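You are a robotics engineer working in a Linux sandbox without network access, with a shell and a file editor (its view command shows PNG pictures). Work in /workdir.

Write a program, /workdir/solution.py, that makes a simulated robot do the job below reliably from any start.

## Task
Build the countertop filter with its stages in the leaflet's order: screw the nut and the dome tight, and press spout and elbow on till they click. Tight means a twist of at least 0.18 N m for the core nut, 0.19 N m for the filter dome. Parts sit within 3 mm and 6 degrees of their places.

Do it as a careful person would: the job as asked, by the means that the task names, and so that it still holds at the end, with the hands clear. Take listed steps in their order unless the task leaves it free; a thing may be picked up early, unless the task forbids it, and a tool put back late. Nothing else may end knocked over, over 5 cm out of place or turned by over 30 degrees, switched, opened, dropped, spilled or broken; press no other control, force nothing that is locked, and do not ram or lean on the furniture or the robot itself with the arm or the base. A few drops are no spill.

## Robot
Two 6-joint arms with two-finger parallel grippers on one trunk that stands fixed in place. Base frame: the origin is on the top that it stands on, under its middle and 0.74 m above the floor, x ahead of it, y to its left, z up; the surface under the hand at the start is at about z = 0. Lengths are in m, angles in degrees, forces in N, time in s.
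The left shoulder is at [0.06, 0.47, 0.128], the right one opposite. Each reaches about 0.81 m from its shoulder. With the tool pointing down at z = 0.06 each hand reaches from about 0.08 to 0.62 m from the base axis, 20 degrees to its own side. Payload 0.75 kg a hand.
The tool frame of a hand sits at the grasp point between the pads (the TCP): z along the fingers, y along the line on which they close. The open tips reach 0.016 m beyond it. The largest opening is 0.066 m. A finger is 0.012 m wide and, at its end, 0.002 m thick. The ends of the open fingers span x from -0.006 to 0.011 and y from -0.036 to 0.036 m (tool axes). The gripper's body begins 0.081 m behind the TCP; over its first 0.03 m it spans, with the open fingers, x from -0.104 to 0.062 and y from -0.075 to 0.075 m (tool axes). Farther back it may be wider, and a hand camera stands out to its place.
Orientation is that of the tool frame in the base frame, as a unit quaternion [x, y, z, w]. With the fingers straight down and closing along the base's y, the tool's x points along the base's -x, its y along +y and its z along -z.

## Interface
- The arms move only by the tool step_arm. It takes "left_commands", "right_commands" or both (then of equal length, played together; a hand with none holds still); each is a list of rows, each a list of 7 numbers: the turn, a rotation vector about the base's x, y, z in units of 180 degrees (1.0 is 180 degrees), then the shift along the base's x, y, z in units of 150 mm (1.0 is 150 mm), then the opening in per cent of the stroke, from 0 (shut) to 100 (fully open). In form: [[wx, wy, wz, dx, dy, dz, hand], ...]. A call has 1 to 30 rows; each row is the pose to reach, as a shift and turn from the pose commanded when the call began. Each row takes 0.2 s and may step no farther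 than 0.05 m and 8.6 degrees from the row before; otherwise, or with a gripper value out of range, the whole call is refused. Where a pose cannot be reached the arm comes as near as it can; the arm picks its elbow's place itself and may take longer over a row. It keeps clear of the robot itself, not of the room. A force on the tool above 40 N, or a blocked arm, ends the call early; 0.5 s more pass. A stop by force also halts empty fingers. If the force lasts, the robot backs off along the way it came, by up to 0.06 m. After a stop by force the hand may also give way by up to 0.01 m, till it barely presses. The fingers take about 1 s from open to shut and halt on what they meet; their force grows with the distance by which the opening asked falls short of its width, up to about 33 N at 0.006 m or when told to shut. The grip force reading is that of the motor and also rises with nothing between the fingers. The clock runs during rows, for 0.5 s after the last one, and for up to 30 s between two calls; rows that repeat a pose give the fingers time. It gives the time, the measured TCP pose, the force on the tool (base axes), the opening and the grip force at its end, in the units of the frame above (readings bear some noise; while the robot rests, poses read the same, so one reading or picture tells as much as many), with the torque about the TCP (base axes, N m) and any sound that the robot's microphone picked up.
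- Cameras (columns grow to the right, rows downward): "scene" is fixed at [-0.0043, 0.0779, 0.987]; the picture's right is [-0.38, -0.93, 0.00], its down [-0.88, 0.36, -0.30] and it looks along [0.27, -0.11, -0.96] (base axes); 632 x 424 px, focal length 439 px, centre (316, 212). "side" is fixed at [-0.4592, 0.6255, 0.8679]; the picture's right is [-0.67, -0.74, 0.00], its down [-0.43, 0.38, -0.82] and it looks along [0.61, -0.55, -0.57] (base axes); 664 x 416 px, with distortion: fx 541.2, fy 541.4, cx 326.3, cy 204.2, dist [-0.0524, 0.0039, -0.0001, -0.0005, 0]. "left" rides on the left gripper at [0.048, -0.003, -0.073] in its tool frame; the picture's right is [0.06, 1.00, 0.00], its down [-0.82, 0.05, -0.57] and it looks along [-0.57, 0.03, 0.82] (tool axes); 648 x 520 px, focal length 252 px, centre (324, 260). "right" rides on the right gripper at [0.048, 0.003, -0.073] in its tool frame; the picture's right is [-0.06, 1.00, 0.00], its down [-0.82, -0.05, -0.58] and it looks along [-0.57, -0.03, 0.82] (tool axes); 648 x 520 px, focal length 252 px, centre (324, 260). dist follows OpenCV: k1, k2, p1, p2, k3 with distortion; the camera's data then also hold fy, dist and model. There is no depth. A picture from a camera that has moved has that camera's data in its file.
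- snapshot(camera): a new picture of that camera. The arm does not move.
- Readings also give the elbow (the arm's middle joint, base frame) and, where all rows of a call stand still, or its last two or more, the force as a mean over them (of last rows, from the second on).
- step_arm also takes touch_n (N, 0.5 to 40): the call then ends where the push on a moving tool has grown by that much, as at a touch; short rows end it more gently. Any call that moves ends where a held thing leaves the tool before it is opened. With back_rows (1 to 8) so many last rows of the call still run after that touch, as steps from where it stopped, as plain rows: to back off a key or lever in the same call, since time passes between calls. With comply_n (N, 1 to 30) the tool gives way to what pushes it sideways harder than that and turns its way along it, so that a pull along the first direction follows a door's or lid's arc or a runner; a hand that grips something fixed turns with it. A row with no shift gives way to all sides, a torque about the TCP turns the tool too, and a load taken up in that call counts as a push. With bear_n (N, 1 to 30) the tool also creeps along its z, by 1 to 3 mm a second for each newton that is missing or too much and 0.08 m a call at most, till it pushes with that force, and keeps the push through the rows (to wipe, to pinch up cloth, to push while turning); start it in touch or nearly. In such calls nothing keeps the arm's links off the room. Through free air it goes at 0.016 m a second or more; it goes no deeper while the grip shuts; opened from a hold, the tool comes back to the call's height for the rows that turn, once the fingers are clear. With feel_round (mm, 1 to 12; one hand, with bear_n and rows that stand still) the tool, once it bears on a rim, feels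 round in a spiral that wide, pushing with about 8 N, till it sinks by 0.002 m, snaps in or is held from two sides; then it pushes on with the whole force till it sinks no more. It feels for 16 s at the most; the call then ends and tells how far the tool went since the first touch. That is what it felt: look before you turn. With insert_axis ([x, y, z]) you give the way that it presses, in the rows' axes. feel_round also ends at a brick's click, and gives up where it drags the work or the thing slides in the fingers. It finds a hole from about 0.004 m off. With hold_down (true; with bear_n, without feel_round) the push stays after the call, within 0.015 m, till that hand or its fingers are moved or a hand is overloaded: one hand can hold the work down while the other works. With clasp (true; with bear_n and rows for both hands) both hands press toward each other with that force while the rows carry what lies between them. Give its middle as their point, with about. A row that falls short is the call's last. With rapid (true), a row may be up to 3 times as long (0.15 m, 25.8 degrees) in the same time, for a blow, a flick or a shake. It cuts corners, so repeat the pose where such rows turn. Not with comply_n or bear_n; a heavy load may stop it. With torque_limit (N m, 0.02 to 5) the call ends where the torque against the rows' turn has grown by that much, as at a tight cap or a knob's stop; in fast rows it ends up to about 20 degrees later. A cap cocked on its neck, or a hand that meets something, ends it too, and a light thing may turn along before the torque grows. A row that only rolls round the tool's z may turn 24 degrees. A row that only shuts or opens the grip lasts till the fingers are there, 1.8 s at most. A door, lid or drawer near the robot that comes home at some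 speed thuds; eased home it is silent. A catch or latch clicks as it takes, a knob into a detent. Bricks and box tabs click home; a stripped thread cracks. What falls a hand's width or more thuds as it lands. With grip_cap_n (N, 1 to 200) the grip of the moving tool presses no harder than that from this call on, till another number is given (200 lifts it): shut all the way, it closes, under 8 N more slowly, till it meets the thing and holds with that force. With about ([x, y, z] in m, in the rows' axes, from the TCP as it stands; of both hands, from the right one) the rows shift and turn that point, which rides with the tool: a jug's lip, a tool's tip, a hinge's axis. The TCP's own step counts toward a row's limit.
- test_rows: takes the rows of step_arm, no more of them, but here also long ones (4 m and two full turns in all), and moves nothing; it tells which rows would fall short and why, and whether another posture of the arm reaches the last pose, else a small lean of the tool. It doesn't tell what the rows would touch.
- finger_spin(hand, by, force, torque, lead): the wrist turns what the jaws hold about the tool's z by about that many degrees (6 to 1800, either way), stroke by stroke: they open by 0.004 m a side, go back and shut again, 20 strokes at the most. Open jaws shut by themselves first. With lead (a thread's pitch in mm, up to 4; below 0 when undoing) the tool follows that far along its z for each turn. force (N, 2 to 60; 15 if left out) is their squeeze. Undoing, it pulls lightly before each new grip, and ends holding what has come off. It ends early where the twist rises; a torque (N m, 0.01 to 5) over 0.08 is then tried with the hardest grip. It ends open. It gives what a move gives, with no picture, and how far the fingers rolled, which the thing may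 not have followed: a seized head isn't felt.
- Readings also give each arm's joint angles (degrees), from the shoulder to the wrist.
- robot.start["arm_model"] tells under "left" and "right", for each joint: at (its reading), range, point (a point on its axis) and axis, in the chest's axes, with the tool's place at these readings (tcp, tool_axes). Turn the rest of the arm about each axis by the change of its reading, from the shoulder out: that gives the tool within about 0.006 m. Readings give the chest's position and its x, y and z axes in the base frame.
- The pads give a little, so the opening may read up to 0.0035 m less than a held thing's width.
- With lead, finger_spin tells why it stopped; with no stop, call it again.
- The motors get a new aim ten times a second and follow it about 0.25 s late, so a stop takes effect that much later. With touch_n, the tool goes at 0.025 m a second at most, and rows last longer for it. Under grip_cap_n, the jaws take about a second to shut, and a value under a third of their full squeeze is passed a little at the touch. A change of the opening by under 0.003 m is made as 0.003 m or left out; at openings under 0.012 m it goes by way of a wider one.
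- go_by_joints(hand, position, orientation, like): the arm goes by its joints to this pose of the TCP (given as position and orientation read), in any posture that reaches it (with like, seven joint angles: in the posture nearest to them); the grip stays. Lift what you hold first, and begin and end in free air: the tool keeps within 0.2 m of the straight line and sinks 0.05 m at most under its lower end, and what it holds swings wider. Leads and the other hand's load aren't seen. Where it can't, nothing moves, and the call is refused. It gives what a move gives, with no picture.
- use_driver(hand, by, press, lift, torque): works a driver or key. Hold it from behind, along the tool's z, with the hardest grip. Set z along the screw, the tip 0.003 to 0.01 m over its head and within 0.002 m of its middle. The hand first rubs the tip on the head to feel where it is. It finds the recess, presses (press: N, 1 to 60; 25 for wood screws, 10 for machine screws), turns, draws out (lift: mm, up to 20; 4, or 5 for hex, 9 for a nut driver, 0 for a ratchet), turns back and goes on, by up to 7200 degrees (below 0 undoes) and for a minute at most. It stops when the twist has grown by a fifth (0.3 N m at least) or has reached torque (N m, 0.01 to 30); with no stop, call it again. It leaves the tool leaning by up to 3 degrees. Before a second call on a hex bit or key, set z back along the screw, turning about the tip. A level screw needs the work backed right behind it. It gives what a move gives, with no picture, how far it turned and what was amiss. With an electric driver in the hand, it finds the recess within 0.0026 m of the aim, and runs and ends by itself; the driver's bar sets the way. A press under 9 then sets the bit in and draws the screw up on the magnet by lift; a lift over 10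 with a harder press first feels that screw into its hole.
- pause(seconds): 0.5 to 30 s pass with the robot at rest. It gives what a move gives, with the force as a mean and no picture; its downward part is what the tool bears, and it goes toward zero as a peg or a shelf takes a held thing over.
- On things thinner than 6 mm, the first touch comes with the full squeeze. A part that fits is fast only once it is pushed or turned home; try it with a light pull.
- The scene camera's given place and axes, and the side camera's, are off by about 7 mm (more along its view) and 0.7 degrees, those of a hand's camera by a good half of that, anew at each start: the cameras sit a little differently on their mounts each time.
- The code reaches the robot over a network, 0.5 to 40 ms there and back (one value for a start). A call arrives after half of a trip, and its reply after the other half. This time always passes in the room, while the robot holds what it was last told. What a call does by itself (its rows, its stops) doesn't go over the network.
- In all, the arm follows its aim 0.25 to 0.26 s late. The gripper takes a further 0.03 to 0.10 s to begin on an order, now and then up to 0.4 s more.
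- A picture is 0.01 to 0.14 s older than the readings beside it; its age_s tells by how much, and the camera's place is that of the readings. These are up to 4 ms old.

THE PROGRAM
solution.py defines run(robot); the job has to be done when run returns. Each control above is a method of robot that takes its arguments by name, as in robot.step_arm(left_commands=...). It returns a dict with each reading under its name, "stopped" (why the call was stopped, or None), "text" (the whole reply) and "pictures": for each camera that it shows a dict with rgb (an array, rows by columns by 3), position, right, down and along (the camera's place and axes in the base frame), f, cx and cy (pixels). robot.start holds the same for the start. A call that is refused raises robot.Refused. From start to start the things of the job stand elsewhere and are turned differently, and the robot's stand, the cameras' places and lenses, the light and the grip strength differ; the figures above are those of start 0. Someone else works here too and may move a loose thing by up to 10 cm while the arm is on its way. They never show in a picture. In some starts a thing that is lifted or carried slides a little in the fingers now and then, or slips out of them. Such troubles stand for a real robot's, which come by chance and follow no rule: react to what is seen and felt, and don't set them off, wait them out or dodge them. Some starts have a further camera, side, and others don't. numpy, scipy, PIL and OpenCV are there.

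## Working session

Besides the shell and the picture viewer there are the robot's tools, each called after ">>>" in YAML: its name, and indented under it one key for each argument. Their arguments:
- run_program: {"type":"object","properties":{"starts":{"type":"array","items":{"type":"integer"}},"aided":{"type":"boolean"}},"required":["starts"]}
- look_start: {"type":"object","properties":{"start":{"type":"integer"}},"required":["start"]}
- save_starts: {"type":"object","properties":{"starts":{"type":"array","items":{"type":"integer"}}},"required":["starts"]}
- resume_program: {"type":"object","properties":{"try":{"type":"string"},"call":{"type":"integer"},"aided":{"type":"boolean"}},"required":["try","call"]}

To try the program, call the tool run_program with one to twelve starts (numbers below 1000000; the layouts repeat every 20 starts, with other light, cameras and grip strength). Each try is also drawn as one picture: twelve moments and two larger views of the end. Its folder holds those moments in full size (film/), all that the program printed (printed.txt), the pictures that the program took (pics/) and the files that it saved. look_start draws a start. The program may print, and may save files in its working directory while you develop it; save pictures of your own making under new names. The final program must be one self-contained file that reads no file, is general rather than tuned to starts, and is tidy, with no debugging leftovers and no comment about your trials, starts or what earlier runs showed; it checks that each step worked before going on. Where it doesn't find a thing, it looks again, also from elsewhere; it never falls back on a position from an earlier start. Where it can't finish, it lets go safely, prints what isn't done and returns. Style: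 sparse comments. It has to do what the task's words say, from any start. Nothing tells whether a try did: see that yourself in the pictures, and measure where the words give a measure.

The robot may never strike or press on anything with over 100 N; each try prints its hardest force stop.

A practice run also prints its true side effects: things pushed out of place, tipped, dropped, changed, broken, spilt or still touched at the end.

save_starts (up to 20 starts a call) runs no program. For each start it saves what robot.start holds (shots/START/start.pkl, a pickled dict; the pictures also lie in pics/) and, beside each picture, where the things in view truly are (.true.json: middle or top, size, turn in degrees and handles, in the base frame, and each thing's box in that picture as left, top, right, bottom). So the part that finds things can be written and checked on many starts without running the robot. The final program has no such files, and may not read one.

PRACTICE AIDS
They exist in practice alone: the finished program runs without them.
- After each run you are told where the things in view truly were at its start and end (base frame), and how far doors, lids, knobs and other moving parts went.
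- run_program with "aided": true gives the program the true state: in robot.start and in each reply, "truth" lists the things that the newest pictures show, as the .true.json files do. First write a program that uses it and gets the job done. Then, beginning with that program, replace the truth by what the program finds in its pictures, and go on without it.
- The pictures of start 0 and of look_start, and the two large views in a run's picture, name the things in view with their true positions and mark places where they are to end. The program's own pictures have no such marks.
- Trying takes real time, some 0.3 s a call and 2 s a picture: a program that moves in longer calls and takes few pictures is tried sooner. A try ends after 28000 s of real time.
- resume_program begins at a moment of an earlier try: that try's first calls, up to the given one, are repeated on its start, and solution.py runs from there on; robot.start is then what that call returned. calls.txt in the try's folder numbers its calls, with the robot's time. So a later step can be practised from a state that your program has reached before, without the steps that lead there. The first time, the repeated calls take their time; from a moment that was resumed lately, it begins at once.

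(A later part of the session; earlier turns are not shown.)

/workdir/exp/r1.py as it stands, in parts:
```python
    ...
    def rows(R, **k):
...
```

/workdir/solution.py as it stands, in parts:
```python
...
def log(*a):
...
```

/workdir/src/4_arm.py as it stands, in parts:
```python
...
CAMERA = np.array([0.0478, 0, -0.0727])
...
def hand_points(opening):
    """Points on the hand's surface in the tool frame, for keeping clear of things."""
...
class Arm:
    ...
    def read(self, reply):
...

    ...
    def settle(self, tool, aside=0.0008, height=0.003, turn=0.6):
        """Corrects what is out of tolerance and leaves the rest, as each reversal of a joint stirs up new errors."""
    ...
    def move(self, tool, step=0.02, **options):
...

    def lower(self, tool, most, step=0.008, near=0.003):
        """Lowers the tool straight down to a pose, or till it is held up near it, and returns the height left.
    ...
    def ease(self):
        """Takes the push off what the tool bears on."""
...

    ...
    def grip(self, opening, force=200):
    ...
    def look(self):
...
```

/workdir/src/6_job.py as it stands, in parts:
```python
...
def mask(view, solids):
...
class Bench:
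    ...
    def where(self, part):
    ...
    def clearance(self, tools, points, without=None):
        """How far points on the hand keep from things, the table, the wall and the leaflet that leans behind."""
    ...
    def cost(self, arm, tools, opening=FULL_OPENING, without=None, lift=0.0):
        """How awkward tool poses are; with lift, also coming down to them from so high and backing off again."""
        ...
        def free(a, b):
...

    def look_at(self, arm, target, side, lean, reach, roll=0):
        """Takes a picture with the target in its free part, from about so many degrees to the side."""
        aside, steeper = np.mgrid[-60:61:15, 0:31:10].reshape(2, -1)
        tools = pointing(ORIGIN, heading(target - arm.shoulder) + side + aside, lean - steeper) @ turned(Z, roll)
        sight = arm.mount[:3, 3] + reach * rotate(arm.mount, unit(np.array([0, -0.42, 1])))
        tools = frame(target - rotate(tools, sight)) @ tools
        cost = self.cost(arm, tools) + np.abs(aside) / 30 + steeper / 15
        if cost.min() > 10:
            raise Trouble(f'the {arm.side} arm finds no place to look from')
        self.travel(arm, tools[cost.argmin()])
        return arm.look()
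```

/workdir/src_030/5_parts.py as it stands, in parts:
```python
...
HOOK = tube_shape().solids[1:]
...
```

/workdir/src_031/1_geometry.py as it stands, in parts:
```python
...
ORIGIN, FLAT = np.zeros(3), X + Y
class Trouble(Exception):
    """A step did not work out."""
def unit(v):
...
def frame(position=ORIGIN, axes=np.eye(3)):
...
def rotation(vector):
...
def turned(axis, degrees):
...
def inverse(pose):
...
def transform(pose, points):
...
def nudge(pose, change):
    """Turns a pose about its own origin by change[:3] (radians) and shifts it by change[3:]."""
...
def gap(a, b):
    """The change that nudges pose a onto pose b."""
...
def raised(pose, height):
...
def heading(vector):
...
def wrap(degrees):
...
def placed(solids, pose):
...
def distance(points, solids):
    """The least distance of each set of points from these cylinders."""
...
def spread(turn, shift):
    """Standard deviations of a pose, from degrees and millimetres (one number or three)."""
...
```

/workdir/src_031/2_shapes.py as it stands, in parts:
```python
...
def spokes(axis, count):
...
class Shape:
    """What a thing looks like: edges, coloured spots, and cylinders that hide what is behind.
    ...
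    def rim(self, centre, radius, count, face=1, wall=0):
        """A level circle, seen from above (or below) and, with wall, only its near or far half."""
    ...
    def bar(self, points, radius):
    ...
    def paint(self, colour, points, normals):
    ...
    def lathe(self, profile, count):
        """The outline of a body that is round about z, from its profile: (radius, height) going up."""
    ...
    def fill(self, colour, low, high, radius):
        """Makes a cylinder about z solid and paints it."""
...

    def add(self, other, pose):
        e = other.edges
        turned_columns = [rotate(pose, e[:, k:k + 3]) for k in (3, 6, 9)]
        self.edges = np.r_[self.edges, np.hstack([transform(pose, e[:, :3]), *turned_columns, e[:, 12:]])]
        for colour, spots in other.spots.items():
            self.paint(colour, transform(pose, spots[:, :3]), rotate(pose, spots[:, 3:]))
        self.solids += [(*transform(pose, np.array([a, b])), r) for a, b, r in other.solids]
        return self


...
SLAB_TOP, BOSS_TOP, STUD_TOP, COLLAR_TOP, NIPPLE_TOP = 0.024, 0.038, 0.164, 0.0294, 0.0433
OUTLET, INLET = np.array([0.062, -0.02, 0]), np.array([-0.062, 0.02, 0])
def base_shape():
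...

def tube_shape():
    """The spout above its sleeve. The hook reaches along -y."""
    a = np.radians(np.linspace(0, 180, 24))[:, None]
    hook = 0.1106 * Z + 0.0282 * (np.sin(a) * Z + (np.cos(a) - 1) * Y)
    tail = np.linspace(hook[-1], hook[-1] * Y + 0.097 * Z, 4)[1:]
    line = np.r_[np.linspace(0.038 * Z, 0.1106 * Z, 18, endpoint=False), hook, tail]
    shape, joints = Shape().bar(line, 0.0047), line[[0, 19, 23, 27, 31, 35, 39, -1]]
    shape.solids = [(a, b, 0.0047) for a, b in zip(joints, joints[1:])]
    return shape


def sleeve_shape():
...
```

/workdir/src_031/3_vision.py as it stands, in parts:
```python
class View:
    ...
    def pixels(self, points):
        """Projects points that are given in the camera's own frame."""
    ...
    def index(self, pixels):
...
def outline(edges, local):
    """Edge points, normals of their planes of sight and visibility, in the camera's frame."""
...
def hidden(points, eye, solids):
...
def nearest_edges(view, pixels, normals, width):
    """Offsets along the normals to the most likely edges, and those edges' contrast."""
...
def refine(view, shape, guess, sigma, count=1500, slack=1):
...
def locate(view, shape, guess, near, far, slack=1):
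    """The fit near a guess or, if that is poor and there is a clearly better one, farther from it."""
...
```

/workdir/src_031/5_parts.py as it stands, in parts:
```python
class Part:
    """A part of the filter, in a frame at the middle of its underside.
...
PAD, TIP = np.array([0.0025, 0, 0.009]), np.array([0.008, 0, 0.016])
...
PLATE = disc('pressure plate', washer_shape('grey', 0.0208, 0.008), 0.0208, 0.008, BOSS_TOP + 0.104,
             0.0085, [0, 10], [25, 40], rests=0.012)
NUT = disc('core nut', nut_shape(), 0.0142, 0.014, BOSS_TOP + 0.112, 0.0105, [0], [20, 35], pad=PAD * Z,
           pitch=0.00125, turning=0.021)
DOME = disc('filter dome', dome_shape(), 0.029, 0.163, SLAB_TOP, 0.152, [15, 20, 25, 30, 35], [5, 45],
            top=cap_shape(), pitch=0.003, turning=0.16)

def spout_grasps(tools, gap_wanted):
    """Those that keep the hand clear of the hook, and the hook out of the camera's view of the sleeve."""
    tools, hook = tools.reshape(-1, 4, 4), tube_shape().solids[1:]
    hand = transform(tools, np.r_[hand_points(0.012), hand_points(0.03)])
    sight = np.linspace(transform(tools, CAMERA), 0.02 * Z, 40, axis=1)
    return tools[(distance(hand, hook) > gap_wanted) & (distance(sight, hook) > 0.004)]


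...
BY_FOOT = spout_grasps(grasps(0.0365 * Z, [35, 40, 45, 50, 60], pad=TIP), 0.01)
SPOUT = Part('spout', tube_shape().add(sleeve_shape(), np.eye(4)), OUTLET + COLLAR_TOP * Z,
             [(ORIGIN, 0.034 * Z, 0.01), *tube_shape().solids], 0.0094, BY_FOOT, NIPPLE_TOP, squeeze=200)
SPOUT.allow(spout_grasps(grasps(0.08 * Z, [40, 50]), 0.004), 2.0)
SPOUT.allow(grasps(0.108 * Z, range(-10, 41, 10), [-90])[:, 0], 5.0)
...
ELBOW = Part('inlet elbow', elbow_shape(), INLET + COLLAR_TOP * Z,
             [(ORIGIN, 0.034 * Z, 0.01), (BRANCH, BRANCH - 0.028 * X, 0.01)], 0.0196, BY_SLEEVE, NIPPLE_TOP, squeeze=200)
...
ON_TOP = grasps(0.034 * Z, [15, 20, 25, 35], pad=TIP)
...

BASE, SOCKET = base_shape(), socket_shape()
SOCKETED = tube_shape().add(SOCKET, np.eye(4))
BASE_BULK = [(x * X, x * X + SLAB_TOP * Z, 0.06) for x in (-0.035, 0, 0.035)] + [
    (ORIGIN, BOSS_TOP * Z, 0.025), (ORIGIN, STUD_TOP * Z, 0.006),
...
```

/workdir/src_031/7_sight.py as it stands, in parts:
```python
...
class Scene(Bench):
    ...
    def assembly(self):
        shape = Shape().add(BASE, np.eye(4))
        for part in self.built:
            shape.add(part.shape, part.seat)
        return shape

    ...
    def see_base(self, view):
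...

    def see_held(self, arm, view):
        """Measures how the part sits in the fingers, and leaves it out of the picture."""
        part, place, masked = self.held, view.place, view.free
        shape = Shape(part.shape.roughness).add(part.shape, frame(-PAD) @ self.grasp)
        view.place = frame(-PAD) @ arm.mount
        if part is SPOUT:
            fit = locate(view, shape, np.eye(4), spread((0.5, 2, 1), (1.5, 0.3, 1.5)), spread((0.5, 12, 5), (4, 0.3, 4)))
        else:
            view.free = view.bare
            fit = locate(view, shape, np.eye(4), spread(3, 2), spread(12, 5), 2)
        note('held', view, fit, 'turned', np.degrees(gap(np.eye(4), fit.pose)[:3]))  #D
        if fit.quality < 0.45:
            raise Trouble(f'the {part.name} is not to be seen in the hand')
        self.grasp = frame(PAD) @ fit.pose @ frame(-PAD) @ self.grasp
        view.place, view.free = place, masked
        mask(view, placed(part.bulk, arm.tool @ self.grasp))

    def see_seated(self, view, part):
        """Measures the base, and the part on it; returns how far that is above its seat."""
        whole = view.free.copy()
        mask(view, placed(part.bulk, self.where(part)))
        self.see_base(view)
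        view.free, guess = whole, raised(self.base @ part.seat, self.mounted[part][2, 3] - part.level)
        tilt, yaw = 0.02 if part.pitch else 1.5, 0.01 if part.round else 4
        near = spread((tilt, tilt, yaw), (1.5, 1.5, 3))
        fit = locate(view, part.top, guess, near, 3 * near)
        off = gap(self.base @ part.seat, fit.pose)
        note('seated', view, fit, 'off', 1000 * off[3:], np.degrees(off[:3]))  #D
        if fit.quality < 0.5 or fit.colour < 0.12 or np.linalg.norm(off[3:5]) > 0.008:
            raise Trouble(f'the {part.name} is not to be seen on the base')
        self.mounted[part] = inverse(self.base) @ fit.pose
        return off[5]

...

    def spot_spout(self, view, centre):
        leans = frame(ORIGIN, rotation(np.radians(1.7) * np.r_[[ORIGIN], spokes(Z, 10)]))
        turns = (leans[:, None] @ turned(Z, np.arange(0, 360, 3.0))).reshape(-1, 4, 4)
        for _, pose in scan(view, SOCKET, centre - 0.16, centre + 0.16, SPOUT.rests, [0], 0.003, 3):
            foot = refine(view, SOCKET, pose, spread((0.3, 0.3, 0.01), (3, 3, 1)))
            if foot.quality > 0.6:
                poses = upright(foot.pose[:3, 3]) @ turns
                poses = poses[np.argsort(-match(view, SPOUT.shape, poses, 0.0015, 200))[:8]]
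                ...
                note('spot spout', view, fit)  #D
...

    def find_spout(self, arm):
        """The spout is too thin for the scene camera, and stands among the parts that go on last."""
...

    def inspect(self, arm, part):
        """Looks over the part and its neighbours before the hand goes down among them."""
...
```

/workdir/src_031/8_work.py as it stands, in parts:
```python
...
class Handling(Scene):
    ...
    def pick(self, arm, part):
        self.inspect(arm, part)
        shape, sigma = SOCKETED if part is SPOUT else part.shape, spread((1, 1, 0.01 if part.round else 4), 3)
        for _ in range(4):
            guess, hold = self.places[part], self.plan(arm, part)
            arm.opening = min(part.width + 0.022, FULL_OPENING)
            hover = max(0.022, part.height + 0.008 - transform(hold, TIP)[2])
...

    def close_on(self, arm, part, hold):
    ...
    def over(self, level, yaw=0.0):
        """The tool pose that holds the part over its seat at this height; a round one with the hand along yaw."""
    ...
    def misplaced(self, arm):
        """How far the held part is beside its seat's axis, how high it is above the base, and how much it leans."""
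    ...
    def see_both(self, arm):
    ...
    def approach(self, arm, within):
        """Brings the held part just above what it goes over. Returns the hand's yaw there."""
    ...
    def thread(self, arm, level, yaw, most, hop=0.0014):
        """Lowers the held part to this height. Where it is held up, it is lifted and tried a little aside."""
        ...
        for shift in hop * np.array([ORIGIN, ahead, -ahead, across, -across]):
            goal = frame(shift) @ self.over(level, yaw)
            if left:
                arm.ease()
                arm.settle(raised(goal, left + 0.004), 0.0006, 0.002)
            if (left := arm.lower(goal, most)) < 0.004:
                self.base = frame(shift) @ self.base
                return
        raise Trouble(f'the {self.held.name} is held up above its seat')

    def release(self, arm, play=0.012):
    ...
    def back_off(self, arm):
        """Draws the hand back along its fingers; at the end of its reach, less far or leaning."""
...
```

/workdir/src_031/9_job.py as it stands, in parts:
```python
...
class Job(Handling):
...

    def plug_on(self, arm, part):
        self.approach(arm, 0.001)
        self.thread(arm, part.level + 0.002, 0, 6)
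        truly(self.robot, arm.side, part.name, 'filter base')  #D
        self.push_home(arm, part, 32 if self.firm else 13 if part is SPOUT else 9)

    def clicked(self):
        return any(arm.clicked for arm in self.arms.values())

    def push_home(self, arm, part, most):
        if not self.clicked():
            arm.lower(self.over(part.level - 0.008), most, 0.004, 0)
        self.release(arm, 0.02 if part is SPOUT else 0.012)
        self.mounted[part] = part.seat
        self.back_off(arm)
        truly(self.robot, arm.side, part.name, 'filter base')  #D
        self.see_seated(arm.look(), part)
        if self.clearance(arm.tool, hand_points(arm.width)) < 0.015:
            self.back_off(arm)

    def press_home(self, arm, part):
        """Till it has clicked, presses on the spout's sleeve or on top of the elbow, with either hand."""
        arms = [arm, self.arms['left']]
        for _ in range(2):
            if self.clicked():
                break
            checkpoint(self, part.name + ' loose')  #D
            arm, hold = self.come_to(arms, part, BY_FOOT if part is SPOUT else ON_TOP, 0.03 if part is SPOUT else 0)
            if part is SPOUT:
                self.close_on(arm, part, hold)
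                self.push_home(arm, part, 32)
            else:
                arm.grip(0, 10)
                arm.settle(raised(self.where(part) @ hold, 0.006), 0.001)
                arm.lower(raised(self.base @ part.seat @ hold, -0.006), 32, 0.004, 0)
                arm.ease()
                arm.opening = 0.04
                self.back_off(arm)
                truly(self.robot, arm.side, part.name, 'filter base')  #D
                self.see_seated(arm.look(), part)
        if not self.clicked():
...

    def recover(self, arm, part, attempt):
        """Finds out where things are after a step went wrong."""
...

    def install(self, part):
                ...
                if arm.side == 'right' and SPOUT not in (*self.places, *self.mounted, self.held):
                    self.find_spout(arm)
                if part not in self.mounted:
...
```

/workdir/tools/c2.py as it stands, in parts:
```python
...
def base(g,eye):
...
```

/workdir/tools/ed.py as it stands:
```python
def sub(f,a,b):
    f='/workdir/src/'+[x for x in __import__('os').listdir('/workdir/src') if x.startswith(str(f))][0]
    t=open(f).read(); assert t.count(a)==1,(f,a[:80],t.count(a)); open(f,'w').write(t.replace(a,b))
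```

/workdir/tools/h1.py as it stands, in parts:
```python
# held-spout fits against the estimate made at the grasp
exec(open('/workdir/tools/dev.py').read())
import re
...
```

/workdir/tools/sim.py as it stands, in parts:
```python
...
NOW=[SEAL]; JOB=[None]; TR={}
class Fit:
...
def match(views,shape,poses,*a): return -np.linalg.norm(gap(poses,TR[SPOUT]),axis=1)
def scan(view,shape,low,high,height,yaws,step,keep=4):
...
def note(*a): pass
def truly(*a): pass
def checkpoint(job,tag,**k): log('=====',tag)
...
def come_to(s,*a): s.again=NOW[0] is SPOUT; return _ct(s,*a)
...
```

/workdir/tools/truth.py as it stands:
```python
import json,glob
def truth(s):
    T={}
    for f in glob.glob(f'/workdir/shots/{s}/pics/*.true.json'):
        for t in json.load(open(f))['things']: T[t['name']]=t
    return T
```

View /workdir/v/a.png

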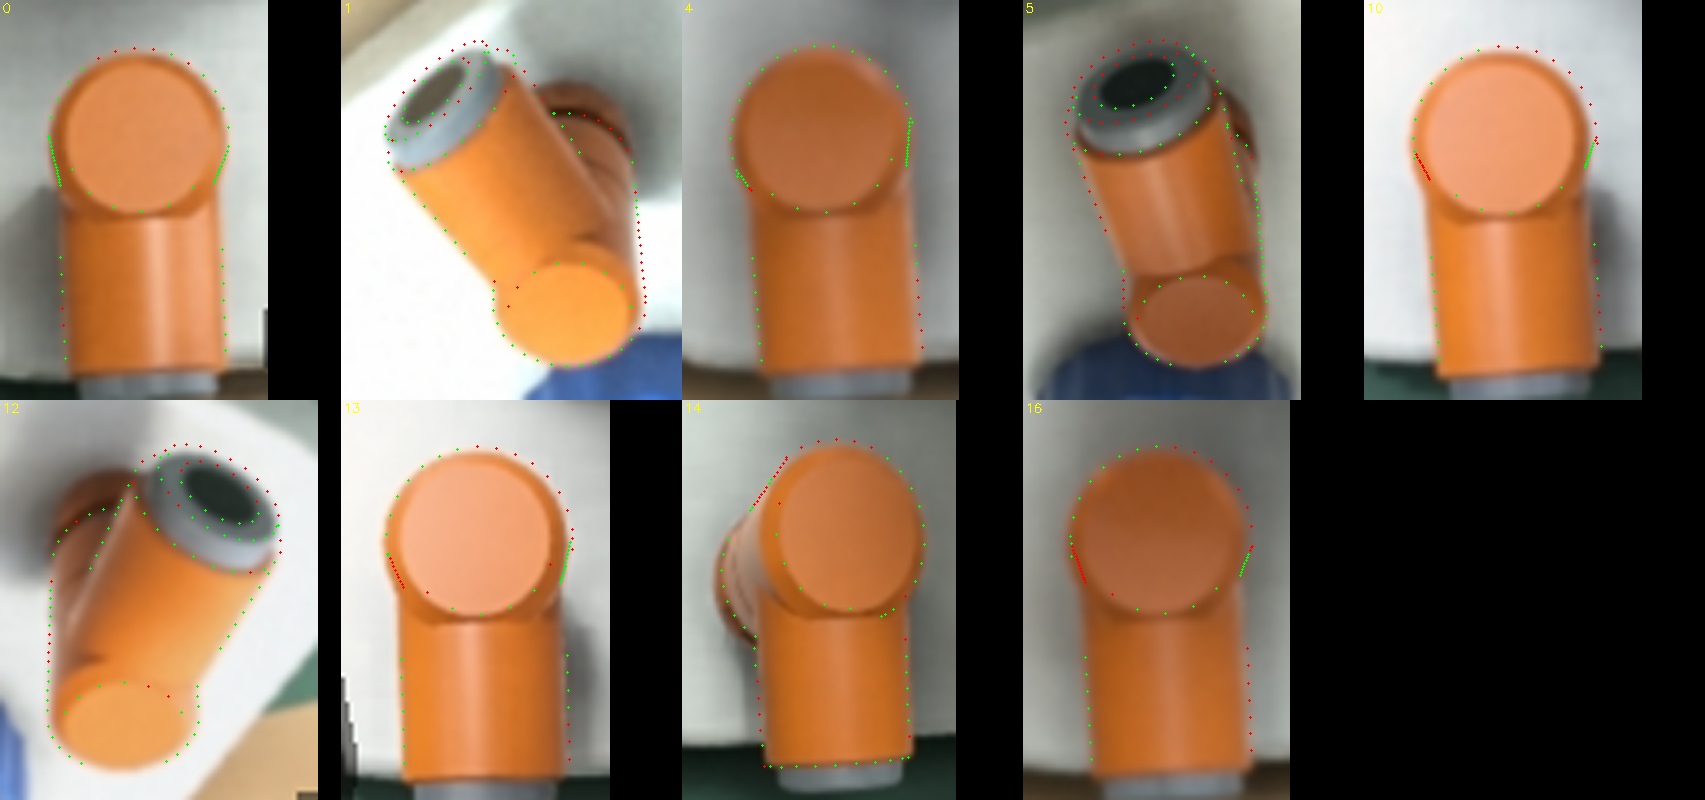

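```bash
cd /workdir; cat > /tmp/a.py <<'E'
exec(open('/workdir/tools/dev.py').read())
data=pickle.load(open('/tmp/elb.pkl','rb'))
names='R rtop zch ztop rb zb lb rc lc rh zfoot'.split()
p0=np.array([9.6,8,32.3,34,9.2,23.2,25.5,7.7,28.2,5,2.3])
def model(p):
    R,rt,zc,zt,rb,zb,lb,rc,lc,rh,zf=p/1000
    sh=Shape().rim(zf*Z,R,30,wall=1).rim(zc*Z,R,30,wall=-1).rim(zt*Z,rt,24).bar(np.linspace(0.005*Z,0.03*Z,10),R)
    sh.solids=[(ORIGIN,0.033*Z,0.009)]
    b=Shape().rim(lb*Z,rb,24).rim(lb*Z,rb,24,-1,1).rim(lc*Z,rc,24).rim(lc*Z,rh,14).bar(np.linspace(0.011*Z,0.023*Z,7),rb)
    b.solids+=[(ORIGIN,0.0255*Z,0.009),(ORIGIN,0.0282*Z,0.0075)]
    return sh.add(b,frame(zb*Z)@turned(Y,-90))
p=p0.copy(); dx=np.zeros((len(data),6)); sig=spread((0.3,0.3,0.7),(0.5,0.5,0.5))
for it in range(4):
    M=model(p); meas=[]
    for (s,v,P),d in zip(data,dx):
        local=inverse(v.place)@nudge(P,d*sig); pts,ac,seen=outline(M.edges,local); px=v.pixels(pts); seen&=v.free[v.index(px)]
        seen[seen]=~hidden(transform(inverse(local),pts[seen]),inverse(local)[:3,3],M.solids)
        n=unit(ac[seen,:2]); off,c=nearest_edges(v,px[seen],n,2); meas.append((seen,px[seen]+off[:,None]*n,n,np.clip(c/0.12,0,1)))
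    def res(x):
        M=model(x[:len(p)]); D=x[len(p):].reshape(-1,6); out=[(x[:len(p)]-p0)/1.0,D.ravel()]
        for (s,v,P),d,(seen,t,n,w) in zip(data,D,meas):
            out.append(((v.pixels(outline(M.edges,inverse(v.place)@nudge(P,d*sig))[0][seen])-t)*n).sum(1)*w/0.6)
        return np.concatenate(out)
    x=least_squares(res,np.r_[p,dx.ravel()],loss='cauchy').x; p=x[:len(p)]; dx=x[len(p):].reshape(-1,6)
    print(dict(zip(names,np.round(p,2).tolist())))
print(dx*sig*[57,57,57,1000,1000,1000])
E
python3 /tmp/a.py
```

```text
{'R': 9.86, 'rtop': 7.97, 'zch': 31.53, 'ztop': 33.81, 'rb': 9.42, 'zb': 22.29, 'lb': 25.22, 'rc': 7.42, 'lc': 27.5, 'rh': 4.61, 'zfoot': 2.18}
{'R': 10.05, 'rtop': 8.03, 'zch': 29.75, 'ztop': 32.2, 'rb': 9.55, 'zb': 20.4, 'lb': 25.35, 'rc': 7.55, 'lc': 27.66, 'rh': 4.72, 'zfoot': 0.42}
{'R': 10.12, 'rtop': 8.02, 'zch': 29.48, 'ztop': 32.4, 'rb': 9.53, 'zb': 20.5, 'lb': 25.32, 'rc': 7.56, 'lc': 27.62, 'rh': 4.72, 'zfoot': 0.78}
{'R': 10.16, 'rtop': 7.98, 'zch': 29.7, 'ztop': 32.98, 'rb': 9.48, 'zb': 21.16, 'lb': 25.18, 'rc': 7.52, 'lc': 27.47, 'rh': 4.69, 'zfoot': 1.73}
[[ 0.02 -0.03  0.84  0.04 -0.02 -0.  ]
 [ 0.11  0.13  0.76 -0.57  0.69  0.43]
 [-0.02 -0.15 -1.22 -0.11  0.33 -0.03]
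 [-0.01 -0.11 -0.22  0.12  0.71  0.39]
 [-0.66 -0.06 -0.07 -0.27  0.08 -0.05]
 [ 0.11  0.01 -0.53  1.19 -0.08 -0.19]
 [-0.04 -0.09 -0.22 -0.26  0.34  0.22]
 [-0.04  0.03  1.12  0.31 -0.55  0.29]
 [ 0.02 -0.32  0.39 -0.33  0.04 -0.09]]
```

```bash
cd /workdir; sed -i 's|(x\[:len(p)\]-p0)/1.0|(x[:len(p)]-p0)/np.array([1,1,.03,.03,1,.15,1,1,1,1,.2])|; s|p0=np.array(\[9.6,8,32.3,34,|p0=np.array([9.6,8,32.4,34.5,|; s|loss=.cauchy.|loss="soft_l1",diff_step=None|' /tmp/a.py; python3 /tmp/a.py
```

```text
{'R': 9.66, 'rtop': 8.2, 'zch': 32.36, 'ztop': 34.52, 'rb': 9.34, 'zb': 23.2, 'lb': 25.33, 'rc': 7.42, 'lc': 27.68, 'rh': 4.72, 'zfoot': 2.4}
{'R': 9.8, 'rtop': 8.3, 'zch': 31.92, 'ztop': 34.53, 'rb': 9.35, 'zb': 23.05, 'lb': 25.22, 'rc': 7.49, 'lc': 27.58, 'rh': 4.7, 'zfoot': 2.41}
{'R': 9.83, 'rtop': 8.38, 'zch': 31.72, 'ztop': 34.53, 'rb': 9.34, 'zb': 22.96, 'lb': 25.21, 'rc': 7.49, 'lc': 27.6, 'rh': 4.71, 'zfoot': 2.39}
{'R': 9.84, 'rtop': 8.43, 'zch': 31.67, 'ztop': 34.53, 'rb': 9.34, 'zb': 22.95, 'lb': 25.23, 'rc': 7.48, 'lc': 27.64, 'rh': 4.71, 'zfoot': 2.39}
[[-0.54  0.03  0.36  0.04 -0.2   0.33]
 [-0.14  0.25  0.59 -0.28  0.39 -0.22]
 [-0.16 -0.26 -1.24  0.04  0.4   0.13]
 [ 0.06 -0.07 -0.15 -0.23  0.2   0.06]
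 [-1.18  0.   -0.17 -0.05 -0.1   0.23]
 [-0.08 -0.01 -0.27  0.65 -0.02 -0.79]
 [-0.87 -0.03 -0.42 -0.1  -0.01  0.07]
 [-0.03  0.89  0.26 -0.11 -0.41 -0.12]
 [-0.19 -0.2   0.28 -0.37  0.11  0.2 ]]
```

```bash
cd /workdir; cat > /tmp/e.py <<'E'
exec(open('/workdir/tools/ed.py').read())
t=open('/workdir/src/2_shapes.py').read(); i=t.index('def tube_shape')
t=t[:i]+'''def hook_shape():
    """The top of the spout, which reaches along -y."""
    a = np.radians(np.linspace(0, 180, 24))[:, None]
    bend = 0.1106 * Z + 0.0282 * (np.sin(a) * Z + (np.cos(a) - 1) * Y)
    line = np.r_[bend, np.linspace(bend[-1], bend[-1] * Y + 0.097 * Z, 4)[1:]]
    shape, joints = Shape().bar(line, 0.0046), line[[0, 5, 9, 13, 17, 21, -1]]
    shape.solids = [(a, b, 0.0047) for a, b in zip(joints, joints[1:])]
    return shape


def stem_shape(height):
    """The top of the spout's sleeve, and its tube up to this height."""
    shape = Shape().rim(0.0323 * Z, 0.0097, 36, wall=1).rim(0.0344 * Z, 0.008, 20, wall=1)
    shape.solids = [(0.0344 * Z, height * Z, 0.0047)]
    return shape.bar(np.arange(0.038, height, 0.004)[:, None] * Z, 0.0046)


def foot_shape():
    """The spout below its hook. The blue band shows more truly than the chrome."""
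    shape = stem_shape(0.11).rim(0.0027 * Z, 0.00995, 48, wall=1).rim(0.012 * Z, 0.00995, 48, wall=1)
    shape.paint('blue', 0.0075 * Z + 0.01 * spokes(Z, 12), spokes(Z, 12))
    return shape.bar(np.linspace(0.004 * Z, 0.011 * Z, 6), 0.00995)


def socket_shape(height):
    """The tray's socket, with the spout in it up to this height."""
    shape = stem_shape(height).lathe([(0.014, 0), (0.014, 0.0275)], 36)
    shape.solids.append((ORIGIN, 0.0275 * Z, 0.014))
    shape.paint('slate', 0.013 * Z + 0.014 * spokes(Z, 12), spokes(Z, 12))
    return shape


def elbow_shape():
    """The branch points along -x."""
    shape = Shape().lathe([(0.0076, 0), (0.0097, 0.0024), (0.0097, 0.0323), (0.0081, 0.0344)], 30)
    shape.rim(0.0344 * Z, 0.0081, 16, wall=1).fill('orange', 0, 0.034, 0.009)
    branch = Shape().rim(0.0253 * Z, 0.00935, 24).rim(0.0253 * Z, 0.00935, 24, -1, 1)
    branch.rim(0.0277 * Z, 0.0075, 24).rim(0.0277 * Z, 0.0047, 14).bar(np.linspace(0.011 * Z, 0.023 * Z, 7), 0.00935)
    branch.paint('orange', 0.017 * Z + 0.00935 * spokes(Z, 12), spokes(Z, 12))
    branch.solids += [(ORIGIN, 0.0253 * Z, 0.00935), (ORIGIN, 0.0277 * Z, 0.0075)]
    return shape.add(branch, frame(0.0231 * Z) @ turned(Y, -90))
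'''
open('/workdir/src/2_shapes.py','w').write(t)
sub(2,'def add(self, other, pose):','def add(self, other, pose=np.eye(4)):')
sub(5,'''def spout_grasps(tools, gap_wanted):''','''HOOK = hook_shape()


def spout_grasps(tools, gap_wanted):''')
sub(5,'''    tools, hook = tools.reshape(-1, 4, 4), tube_shape().solids[1:]
''','''    tools = tools.reshape(-1, 4, 4)
''')
sub(5,'''(distance(hand, hook) > gap_wanted) & (distance(sight, hook) > 0.004)''','''(distance(hand, HOOK.solids) > gap_wanted) & (distance(sight, HOOK.solids) > 0.004)''')
sub(5,'''SPOUT = Part('spout', tube_shape().add(sleeve_shape(), np.eye(4)), OUTLET + COLLAR_TOP * Z,
             [(ORIGIN, 0.034 * Z, 0.01), *tube_shape().solids], 0.0094, BY_FOOT, NIPPLE_TOP, squeeze=200)
''','''SPOUT = Part('spout', foot_shape().add(HOOK), OUTLET + COLLAR_TOP * Z,
             [(ORIGIN, 0.034 * Z, 0.01), *foot_shape().add(HOOK).solids], 0.0094, BY_FOOT, NIPPLE_TOP,
             squeeze=200, top=foot_shape())
''')
sub(5,'''BASE, SOCKET = base_shape(), socket_shape()
SOCKETED = tube_shape().add(SOCKET, np.eye(4))
''','''BASE, SOCKET, SOCKETED = base_shape(), socket_shape(0.06), socket_shape(0.11).add(HOOK)
''')
sub(7,'Shape().add(BASE, np.eye(4))','Shape().add(BASE)')
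sub(6,'''        cost = self.cost(arm, tools) + np.abs(aside) / 30 + steeper / 15
''','''        cost = self.cost(arm, tools) + np.abs(aside) / 30 + steeper / 15
        if past:
            lines = np.linspace(transform(tools, CAMERA), target - 0.06 * Z, 30, axis=1)
            cost += 100 * np.maximum(0.025 - distance(lines, past), 0)
''')
sub(6,'''    def look_at(self, arm, target, side, lean, reach, roll=0):
        """Takes a picture with the target in its free part, from about so many degrees to the side."""''','''    def look_at(self, arm, target, side, lean, reach, roll=0, past=()):
        """Takes a picture of a target from about so many degrees to the side, and past these cylinders."""''')
t=open('/workdir/src/7_sight.py').read()
a=t.index('    def see_held'); b=t.index('    def see_seated')
t=t[:a]+'''    def see_held(self, arm, view):
        """Measures how the part sits in the fingers, and leaves it out of the picture."""
        part, place, masked = self.held, view.place, view.free
        if part is SPOUT:
            pad, shape = frame(PAD) @ turned(Y, heading(self.grasp[[2, 0], 2])), part.top
            near, far = spread((0.5, 2, 0.01), (0.7, 0.3, 3)), spread((0.5, 12, 0.01), (2, 0.3, 8))
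        else:
            pad, shape, view.free = frame(PAD), part.shape, view.bare
            near, far = spread(3, 2), spread(12, 5)
        view.place, shape = inverse(pad) @ arm.mount, Shape(shape.roughness).add(shape, inverse(pad) @ self.grasp)
        fit = locate(view, shape, np.eye(4), near, far, 1 if part is SPOUT else 2)
        note('held', view, fit, 'turned', np.degrees(gap(np.eye(4), fit.pose)[:3]))  #D
        if fit.quality < 0.45:
            raise Trouble(f'the {part.name} is not to be seen in the hand')
        self.grasp = pad @ fit.pose @ inverse(pad) @ self.grasp
        view.place, view.free = place, masked
        mask(view, placed(part.bulk, arm.tool @ self.grasp))

'''+t[b:]
a=t.index('    def spot_spout'); b=t.index('    def inspect')
t=t[:a]+'''    def spot_spout(self, view, foot):
        """Where the spout's foot is, near this place, and its pose if the hook shows clearly."""
        if SPOUT in self.mounted:
            self.see_base(view)
            shape, foot = SPOUT.shape, transform(self.base, SPOUT.seat[:3, 3] + 0.001 * Z)
        else:
            fits = (refine(view, SOCKET, pose, spread((0.3, 0.3, 0.01), (3, 3, 1)))
                    for _, pose in scan(view, SOCKET, foot[:2] - 0.16, foot[:2] + 0.16, SPOUT.rests, [0], 0.003, 3))
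            if not (fit := next((fit for fit in fits if fit.quality > 0.6), None)):
                return foot, None
            shape, foot = SOCKETED, fit.pose[:3, 3]
        leans = frame(foot, rotation(np.radians(np.r_[[ORIGIN], 2 * spokes(Z, 8), 4.2 * spokes(Z, 14)])))
        poses = (leans[:, None] @ turned(Z, np.arange(0, 360, 3.0))).reshape(-1, 4, 4)
        poses = poses[np.argsort(-match(view, SPOUT.shape, poses, 0.0015, 200))[:12]]
        fits = [Fit(view, shape, pose, spread((1, 1, 3), 1), pose) for pose in poses]
        fit = max(fits, key=lambda fit: fit.quality * fit.count)
        hook = Fit(view, HOOK, fit.pose, spread(0.05, 0.05), fit.pose)
        note('spot spout', view, fit, 'hook %.2f' % (hook.quality * hook.count / len(HOOK.edges)), 'rel %.1f' % wrap(heading(fit.pose[:, 0]) - heading(self.base[:, 0])))  #D
        return foot, fit.pose if fit.quality > 0.6 and hook.quality * hook.count > 0.6 * len(HOOK.edges) else None

    def see_spout(self, arm):
        """Looks from several sides, till two pictures agree about the way the hook points.

        The spout is too thin for the scene camera. Loose, it stands among the parts that go on last.
        """
        if SPOUT in (*self.places, *self.mounted):
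            foot = self.where(SPOUT)[:3, 3]
        else:
            near = [pose for part, pose in self.places.items() if part in (PLATE, NUT, DOME, ELBOW)]
            foot = np.mean(near or [self.taken_from], axis=0)[:3, 3]
        dome = placed(DOME.bulk, self.where(DOME)) if DOME in (*self.places, *self.mounted) else ()
        yaws = []
        for side, lean in ((-20, 25), (20, 25), (-50, 30), (50, 30), (0, 10), (0, 40)):
            foot, pose = self.spot_spout(self.look_at(arm, foot + 0.11 * Z, side, lean, 0.26, past=dome), foot)
            if pose is not None:
                yaws.append(heading(pose[:, 0]) - heading(self.base[:, 0]))
                others = wrap(np.array(yaws) - yaws[-1])
                if len(agreeing := others[np.abs(others) < 3]) > 1:
                    pose = pose @ turned(Z, agreeing.mean())
                    if SPOUT in self.mounted:
                        self.mounted[SPOUT] = inverse(self.base) @ pose
                    else:
                        self.places[SPOUT] = pose
                    return
        raise Trouble('the spout is not to be seen')

'''+t[b:]
open('/workdir/src/7_sight.py','w').write(t)
sub(7,'''        view.free, guess = whole, raised(self.base @ part.seat, self.mounted[part][2, 3] - part.level)
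        tilt, yaw = 0.02 if part.pitch else 1.5, 0.01 if part.round else 4
''','''        view.free, guess = whole, self.where(part)
        if part.round:
            guess = raised(self.base @ part.seat, self.mounted[part][2, 3] - part.level)
        tilt, yaw = 0.02 if part.pitch else 1.5, 4 if part is ELBOW else 0.01
''')
sub(8,'''        self.inspect(arm, part)
        shape, sigma = SOCKETED if part is SPOUT else part.shape, spread((1, 1, 0.01 if part.round else 4), 3)
''','''        self.inspect(arm, part)
        if part is SPOUT:
            self.see_spout(arm)
        shape, sigma = SOCKETED if part is SPOUT else part.shape, spread((1, 1, 4 if part is ELBOW else 0.01), 3)
''')
sub(8,'''            goal = frame(shift) @ self.over(level, yaw)
            if left:
                arm.ease()
                arm.settle(raised(goal, left + 0.004), 0.0006, 0.002)
            if (left := arm.lower(goal, most)) < 0.004:
''','''            if left:
                arm.ease()
                arm.move(raised(arm.tool, 0.005), 0.003)
                self.see_both(arm)
                arm.settle(frame(shift) @ self.over(level + left + 0.004, yaw), 0.0006, 0.002)
            if (left := arm.lower(frame(shift) @ self.over(level, yaw), most)) < 0.004:
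''')
t=open('/workdir/src/9_job.py').read()
a=t.index('    def plug_on'); b=t.index('    def recover')
t=t[:a]+'''    def plug_on(self, arm, part):
        """The click locks a plug's turn, and the spout's hook is out of sight in the hand: it is left loose at first."""
        self.approach(arm, 0.001)
        self.thread(arm, part.level + 0.002, 0, 6)
        self.see_both(arm)
        truly(self.robot, arm.side, part.name, 'filter base')  #D
        aside, level, lean = self.misplaced(arm)
        if aside > 0.004 or level > part.level + 0.009 or lean > 9:
            raise Trouble(f'the {part.name} is not on its nipple')
        self.push_plug(arm, part, 3 if part is SPOUT else 32 if self.firm else 9)

    def clicked(self):
        return any(arm.clicked for arm in self.arms.values())

    def push_plug(self, arm, part, most):
        if not self.clicked():
            arm.lower(self.over(part.level - 0.008), most, 0.004, 0)
        self.release(arm, 0.02 if part is SPOUT else 0.012)
        self.mounted[part] = part.seat
        self.back_off(arm)
        truly(self.robot, arm.side, part.name, 'filter base')  #D
        self.see_seated(arm.look(), part)
        if self.clearance(arm.tool, hand_points(arm.width)) < 0.015:
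            self.back_off(arm)

    def press_top(self, arms, part):
        """Presses with both fingertips, set apart so that the part doesn't turn under them."""
        arm, hold = self.come_to(arms, part, ON_TOP, 0.006)
        arm.grip(0.006)
        arm.settle(raised(self.where(part) @ hold, 0.006), 0.001)
        arm.lower(raised(self.base @ part.seat @ hold, -0.006), 32, 0.004, 0)
        arm.ease()
        arm.opening = 0.04
        self.back_off(arm)
        truly(self.robot, arm.side, part.name, 'filter base')  #D
        self.see_seated(arm.look(), part)
        return arm

    def press_home(self, arm, part):
        """Turns a loose plug the right way and presses it till it clicks, with either hand."""
        arms = [arm, self.arms['left']]
        for tries in itertools.count():
            if part is SPOUT:
                self.see_spout(arm)
            askew = abs(heading(self.mounted[part][:, 0]))
            log('askew', askew)  #D
            if self.clicked():
                break
            if tries == 3:
                raise Trouble(f'the {part.name} does not click')
            checkpoint(self, part.name + ' loose')  #D
            if part is ELBOW and askew < 3 + tries:
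                arm = self.press_top(arms, part)
            else:
                arm, hold = self.come_to(arms, part, BY_FOOT if part is SPOUT else part.grasps, part.width + 0.02)
                self.close_on(arm, part, hold)
                arm.settle(self.over(self.misplaced(arm)[1]), 0.001, 0.002)
                self.push_plug(arm, part, 32 if part is SPOUT else 9)
        if askew > 6:
            print(f'The {part.name} has clicked, but is turned by {askew:.0f} degrees.')

'''+t[b:]
open('/workdir/src/9_job.py','w').write(t)
sub(9,'self.find_spout(arm)','self.see_spout(arm)')
E
python3 /tmp/e.py; grep -n "tube_shape\|sleeve_shape\|push_home" src/* tools/sim.py; sed -n 1,60p tools/sim.py
```

```text
# crude dry run: ideal robot with backlash, vision stubbed; only to catch exceptions and bad plans
exec(open('/workdir/tools/dev.py').read())
import traceback
st0=pickle.load(open('/workdir/shots/0/start.pkl','rb'))
PIC={c:dict(p) for c,p in st0['pictures'].items()}
class Sim:
    class Refused(Exception): pass
    def __init__(s,start):
        s.start=start; s.A={h:Arm(Fake(start),h) for h in('left','right')}
        s.cmd={h:frame(a.reading[:3,3]+0.008*Z,np.diag([-1.,1,-1])) for h,a in s.A.items()}; s.q={h:a.joints for h,a in s.A.items()}; s.qc=dict(s.q); s.w={h:0.066 for h in s.A}; s.t=0; s.text=''
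    def reply(s):
        r=dict(t=s.t,stopped='the torque grew' if 'torque' in s.text else None,text=s.text); s.text=''
        for h,a in s.A.items():
            P=a.chain(s.q[h])[0]; j=np.zeros(7); j[a.JOINTS]=s.q[h]
            r.update({h+'_position':P[:3,3],h+'_orientation':Rotation.from_matrix(P[:3,:3]).as_quat(),h+'_joint angles':j,h+'_force':[0,0,0],h+'_ft_torque':[0,0,0],h+'_opening':s.w[h],h+'_gripper_force':0})
        DEV['t']=float(s.t); DEV['n']+=1
        return r
    def step_arm(s,**k):
        for h,a in s.A.items():
            rows=k.get(h+'_commands')
            if rows is None: continue
            assert len(rows)<=30; P0=s.cmd[h]; prev=P0
            for r in np.array(rows):
                P=nudge(P0,np.r_[r[:3]*np.pi,r[3:6]*0.15]); g=gap(prev,P); prev=P
                if np.linalg.norm(g[3:])>0.05 or np.degrees(np.linalg.norm(g[:3]))>(24 if angle(unit(g[:3]),P[:3,2])%180<1 or angle(unit(g[:3]),-P[:3,2])<1 else 8.6): print('REFUSED',g); raise s.Refused('step')
                s.qc[h]=a.unchain(P,s.qc[h])[0]; qs=s.qc[h]+a.SAG*a.give(s.qc[h]); s.q[h]=np.clip(s.q[h],qs-a.SLACK,qs+a.SLACK)
                assert 0<=r[6]<=100.001
                s.w[h]=r[6]/100*0.066 if r[6]>0 else NOW[0].width-0.001; s.t+=0.2
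            s.cmd[h]=P; s.t+=0.6
            if 'torque_limit' in k:
                s.strokes=getattr(s,'strokes',0)+1
                if s.strokes>2: s.text='torque'; JOB[0].mounted[NOW[0]]=NOW[0].seat
                if s.strokes>3: s.strokes=0
            if NOW[0] is ELBOW and not JOB[0].held and k.get('grip_cap_n')==10: s.press=1
            elif getattr(s,'press',0) and a.chain(s.q[h])[0][2,3]<0.082: s.text='heard: snap'; s.press=0
            if NOW[0] in (SPOUT,ELBOW) and JOB[0].held and (JOB[0].firm or h=='left' or getattr(JOB[0],'again',0)) and a.chain(s.q[h])[0][2,3]+JOB[0].grasp[2,3]*0 and (JOB[0].arms[h].tool_at(s.q[h])@JOB[0].grasp)[2,3]<0.0295 and np.linalg.norm((JOB[0].arms[h].tool_at(s.q[h])@JOB[0].grasp-JOB[0].base@NOW[0].seat)[:2,3])<0.01: s.text='heard: snap'
        return s.reply()
    def finger_spin(s,**k): s.t+=20; s.text=SPUN; return s.reply()
    def pause(s,**k): return s.reply()
    def snapshot(s,camera):
        p=dict(PIC[camera])
        if camera in s.A:
            a=s.A[camera]; C=a.chain(s.q[camera])[0]@a.given_mount; p.update(position=C[:3,3],right=C[:3,0],down=C[:3,1],along=C[:3,2])
        return dict(pictures={camera:p},text='',stopped=None)
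SPUN='the twist rose to 0.3 N m'
NOW=[SEAL]; JOB=[None]; TR={}
class Fit:
    def __init__(s,views,shape,start,sigma,prior=None,**k):
        s.pose=start; s.quality=.9; s.count=150; s.colour=.8; s.information=np.diag(spread(.1,.3)**-2.)
def search(views,shape,guess,sigma,count=0): return [guess]
def match(views,shape,poses,*a): return -np.linalg.norm(gap(poses,TR[SPOUT]),axis=1)
def scan(view,shape,low,high,height,yaws,step,keep=4):
    for p in PARTS:
        if shape is p.shape or (p is SPOUT and shape is SOCKET): return [(0.6,TR[p])]
    return [(0.6,TR['base'])]
def note(*a): pass
def truly(*a): pass
def checkpoint(job,tag,**k): log('=====',tag)
Arm.find_mount=lambda s: True
_pick=Job.pick
```

```bash
cd /workdir; cat > /tmp/e.py <<'E'
exec(open('/workdir/tools/ed.py').read())
sub(9,"3 if part is SPOUT else 32 if self.firm else 9","0 if part is SPOUT else 32 if self.firm else 9")
sub(9,"""        if not self.clicked():
            arm.lower(self.over(part.level - 0.008)""","""        if most and not self.clicked():
            arm.lower(self.over(part.level - 0.008)""")
sub(9,"""        if part is SPOUT:
            self.places.pop(part, None)
""","")
t=open('/workdir/tools/sim.py').read()
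t=t.replace("gap(poses,TR[SPOUT])","gap(poses,JOB[0].base@SPOUT.seat if SPOUT in JOB[0].mounted else TR[SPOUT])")
t=t.replace("k.get('grip_cap_n')==10","abs(rows[-1][6]-100*6/66)<0.1")
t=t.replace("(JOB[0].firm or h=='left' or getattr(JOB[0],'again',0))","(JOB[0].firm or NOW[0] is SPOUT)")
open('/workdir/tools/sim.py','w').write(t)
E
python3 /tmp/e.py; sed -n 60,100p tools/sim.py; time python3 tools/sim.py 2>&1 | tail -30
```

```text
_pick=Job.pick
def pick(s,arm,part): NOW[0]=part; JOB[0]=s; return _pick(s,arm,part)
Job.pick=pick
_ct=Job.come_to
def come_to(s,*a): s.again=NOW[0] is SPOUT; return _ct(s,*a)
Job.come_to=come_to
for a in sys.argv[1:]:
    if a.endswith('.py'): exec(open(a).read())
for s in [int(a) for a in sys.argv[1:] if a.isdigit()] or range(20):
    T=truth(s); os.system('rm -f /workdir/v/log.txt'); DEV['n']=0; NOW[0]=SEAL
    TR['base']=upright(T['filter base']['centre'][:2]+[0],T['filter base']['yaw'])
    for p in PARTS:
        t=T.get(p.name) or dict(centre=[0.42,0.19,0],yaw=0)
        TR[p]=upright(t['centre'][:2]+[p.rests],t['yaw'])@frame(0.0256*Y if p is SPOUT else 0.009*X if p is ELBOW else ORIGIN)
    t0=time.time(); sim=Sim(pickle.load(open('/workdir/shots/%d/start.pkl'%s,'rb')))
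    try: run(sim)
    except Exception: traceback.print_exc(limit=-3)
    L=open('/workdir/v/log.txt').read().split('\n'); os.system('cp /workdir/v/log.txt /workdir/v/sim%d.txt'%s)
    tight=[l[:4]+l.split('margin')[1].split()[0] for l in L if 'margin -' in l]+['D'+L[k+1][:3]+':'+L[k+1].split()[-1] for k,l in enumerate(L) if 'detour' in l]; plans=[l.split()[-1] for l in L if ' plan ' in l]
    print(s,'calls',DEV['n'],'t %.0f'%sim.t,'cpu %.0f'%(time.time()-t0),'tight',tight,'plans',' '.join(plans[-2:]),[l[10:] for l in L if 'TROUBLE' in l][:3],flush=True)
Still running in the background as job /tmp/bash_jobs.1000/7dc6dfaef4fe (pid 10137).
```

```bash
cd /workdir; tail -26 /tmp/bash_jobs.1000/7dc6dfaef4fe/stdout | cut -c1-250
```

```text
5 calls 474 t 811 cpu 31 tight [] plans 10.24 3.66 ['TROUBLE the inlet elbow does not click', 'TROUBLE the inlet elbow does not click', 'TROUBLE the inlet elbow does not click']
Not done: inlet elbow (the inlet elbow does not click).
6 calls 475 t 834 cpu 34 tight ['D319:25'] plans 3.44 8.20 ['TROUBLE the inlet elbow does not click', 'TROUBLE the inlet elbow does not click', 'TROUBLE the inlet elbow does not click']
Not done: inlet elbow (the inlet elbow does not click).
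7 calls 477 t 840 cpu 35 tight [] plans 3.65 4.87 ['TROUBLE the inlet elbow does not click', 'TROUBLE the inlet elbow does not click', 'TROUBLE the inlet elbow does not click']
Not done: inlet elbow (the inlet elbow does not click).
8 calls 471 t 818 cpu 41 tight ['D297:33', 'D320:28', 'D331:33'] plans 7.37 4.16 ['TROUBLE the inlet elbow does not click', 'TROUBLE the inlet elbow does not click', 'TROUBLE the inlet elbow does not click']
9 calls 330 t 595 cpu 30 tight ['D290:44', 'D299:14'] plans 3.36 2.16 []
10 calls 335 t 610 cpu 23 tight ['D292:46'] plans 10.19 2.67 []
Not done: inlet elbow (the inlet elbow does not click).
11 calls 470 t 805 cpu 28 tight ['D298:16', 'D300:23'] plans 2.97 3.03 ['TROUBLE the inlet elbow does not click', 'TROUBLE the inlet elbow does not click', 'TROUBLE the inlet elbow does not click']
Not done: inlet elbow (the inlet elbow does not click).
12 calls 474 t 840 cpu 56 tight ['318 -6.5', 'D318:0.01', 'D318:24', 'D329:30'] plans 2.80 4.11 ['TROUBLE the inlet elbow does not click', 'TROUBLE the inlet elbow does not click', 'TROUBLE the inlet elbow does not click']
Not done: inlet elbow (the inlet elbow does not click).
13 calls 473 t 807 cpu 31 tight [] plans 31.27 3.42 ['TROUBLE there is no room to grasp the spout', 'TROUBLE there is no room to grasp the spout', 'TROUBLE there is no room to grasp the spout']
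Not done: inlet elbow (the inlet elbow does not click).
14 calls 473 t 814 cpu 34 tight ['D283:19'] plans 7.97 3.50 ['TROUBLE the inlet elbow does not click', 'TROUBLE the inlet elbow does not click', 'TROUBLE the inlet elbow does not click']
Not done: inlet elbow (the inlet elbow does not click).
15 calls 469 t 811 cpu 43 tight ['D289:53', 'D300:29', 'D309:18'] plans 3.18 2.92 ['TROUBLE the inlet elbow does not click', 'TROUBLE the inlet elbow does not click', 'TROUBLE the inlet elbow does not click']
16 calls 334 t 608 cpu 36 tight ['D290:51'] plans 7.47 2.34 []
Not done: inlet elbow (the inlet elbow does not click).
17 calls 470 t 817 cpu 28 tight ['D298:11'] plans 3.95 4.01 ['TROUBLE the inlet elbow does not click', 'TROUBLE the inlet elbow does not click', 'TROUBLE the inlet elbow does not click']
Not done: inlet elbow (the inlet elbow does not click).
18 calls 477 t 846 cpu 39 tight ['D320:33'] plans 3.46 3.76 ['TROUBLE the inlet elbow does not click', 'TROUBLE the inlet elbow does not click', 'TROUBLE the inlet elbow does not click']
Not done: inlet elbow (the inlet elbow does not click).
19 calls 478 t 839 cpu 36 tight ['D363:32', 'D392:32', 'D421:32', 'D450:32'] plans 4.39 5.61 ['TROUBLE the inlet elbow does not click', 'TROUBLE the inlet elbow does not click', 'TROUBLE the inlet elbow does not click']
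```

```bash
cd /workdir; grep -n "plan\|TROUBLE\|=====" v/sim13.txt | tail -32 | cut -c1-120; grep "plan spout" runs/031_start{13,5,10,8}/log.txt;  head -12 v/sim13.txt
```

```text
319:283 501.6 plan spout [105] 2.00 31.27
320:283 501.6 TROUBLE there is no room to grasp the spout
324:286 506.2 ===== spout
328:289 513.0 plan spout [105] 2.00 31.27
329:289 513.0 TROUBLE there is no room to grasp the spout
333:292 517.6 ===== spout
337:295 524.4 plan spout [105] 2.00 31.27
338:295 524.4 TROUBLE there is no room to grasp the spout
346:301 536.2 ===== spout loose
362:315 566.0 ===== inlet elbow
364:316 568.8 plan inlet elbow [44] 1.50 3.42
377:325 589.2 ===== inlet elbow above
388:334 600.4 ===== inlet elbow loose
397:342 612.0 ===== inlet elbow loose
406:350 622.2 ===== inlet elbow loose
415:358 632.6 TROUBLE the inlet elbow does not click
420:362 642.8 ===== inlet elbow loose
429:370 654.0 ===== inlet elbow loose
438:378 664.4 ===== inlet elbow loose
447:386 674.8 TROUBLE the inlet elbow does not click
452:390 685.0 ===== inlet elbow loose
461:398 696.2 ===== inlet elbow loose
470:406 706.6 ===== inlet elbow loose
479:414 716.8 TROUBLE the inlet elbow does not click
484:418 727.0 ===== inlet elbow loose
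493:426 738.0 ===== inlet elbow loose
502:434 748.4 ===== inlet elbow loose
511:442 758.6 TROUBLE the inlet elbow does not click
516:446 768.8 ===== inlet elbow loose
525:454 780.0 ===== inlet elbow loose
534:462 790.4 ===== inlet elbow loose
543:470 800.6 TROUBLE the inlet elbow does not click
runs/031_start13/log.txt:116 169.8 plan spout [111] 2.00 6.72
runs/031_start5/log.txt:149 202.0 plan spout [6] 0.00 5.99
runs/031_start10/log.txt:123 177.1 plan spout [111] 2.00 8.65
runs/031_start8/log.txt:139 192.8 plan spout [1] 0.00 3.27
  0 840.2 travel left [200.  460.1 287.9] margin 49.4 [195.33  74.37] 13
  1   3.4 travel right [ 200.  -459.9  287.9] margin 25.1 [150.7  50.1] 16
  2   7.4 base [358. -57.   0.] 40.00 [0.9]
  2   7.4 filter dome [ 396. -246.] 0.60
  2   7.4 sediment stage [349. 124.] 0.60
  2   7.4 alloy stage [246. 244.] 0.60
  2   7.4 carbon stage [412. 195.] 0.60
  2   7.4 mineral stage [259. 115.] 0.60
  2   7.4 stone stage [336. 253.] 0.60
  2   7.4 inlet elbow [ 281.31 -374.99] 0.60
  2   7.4 core seal [293. 184.] 0.60
  2   7.4 core nut [ 244. -302.] 0.60
```

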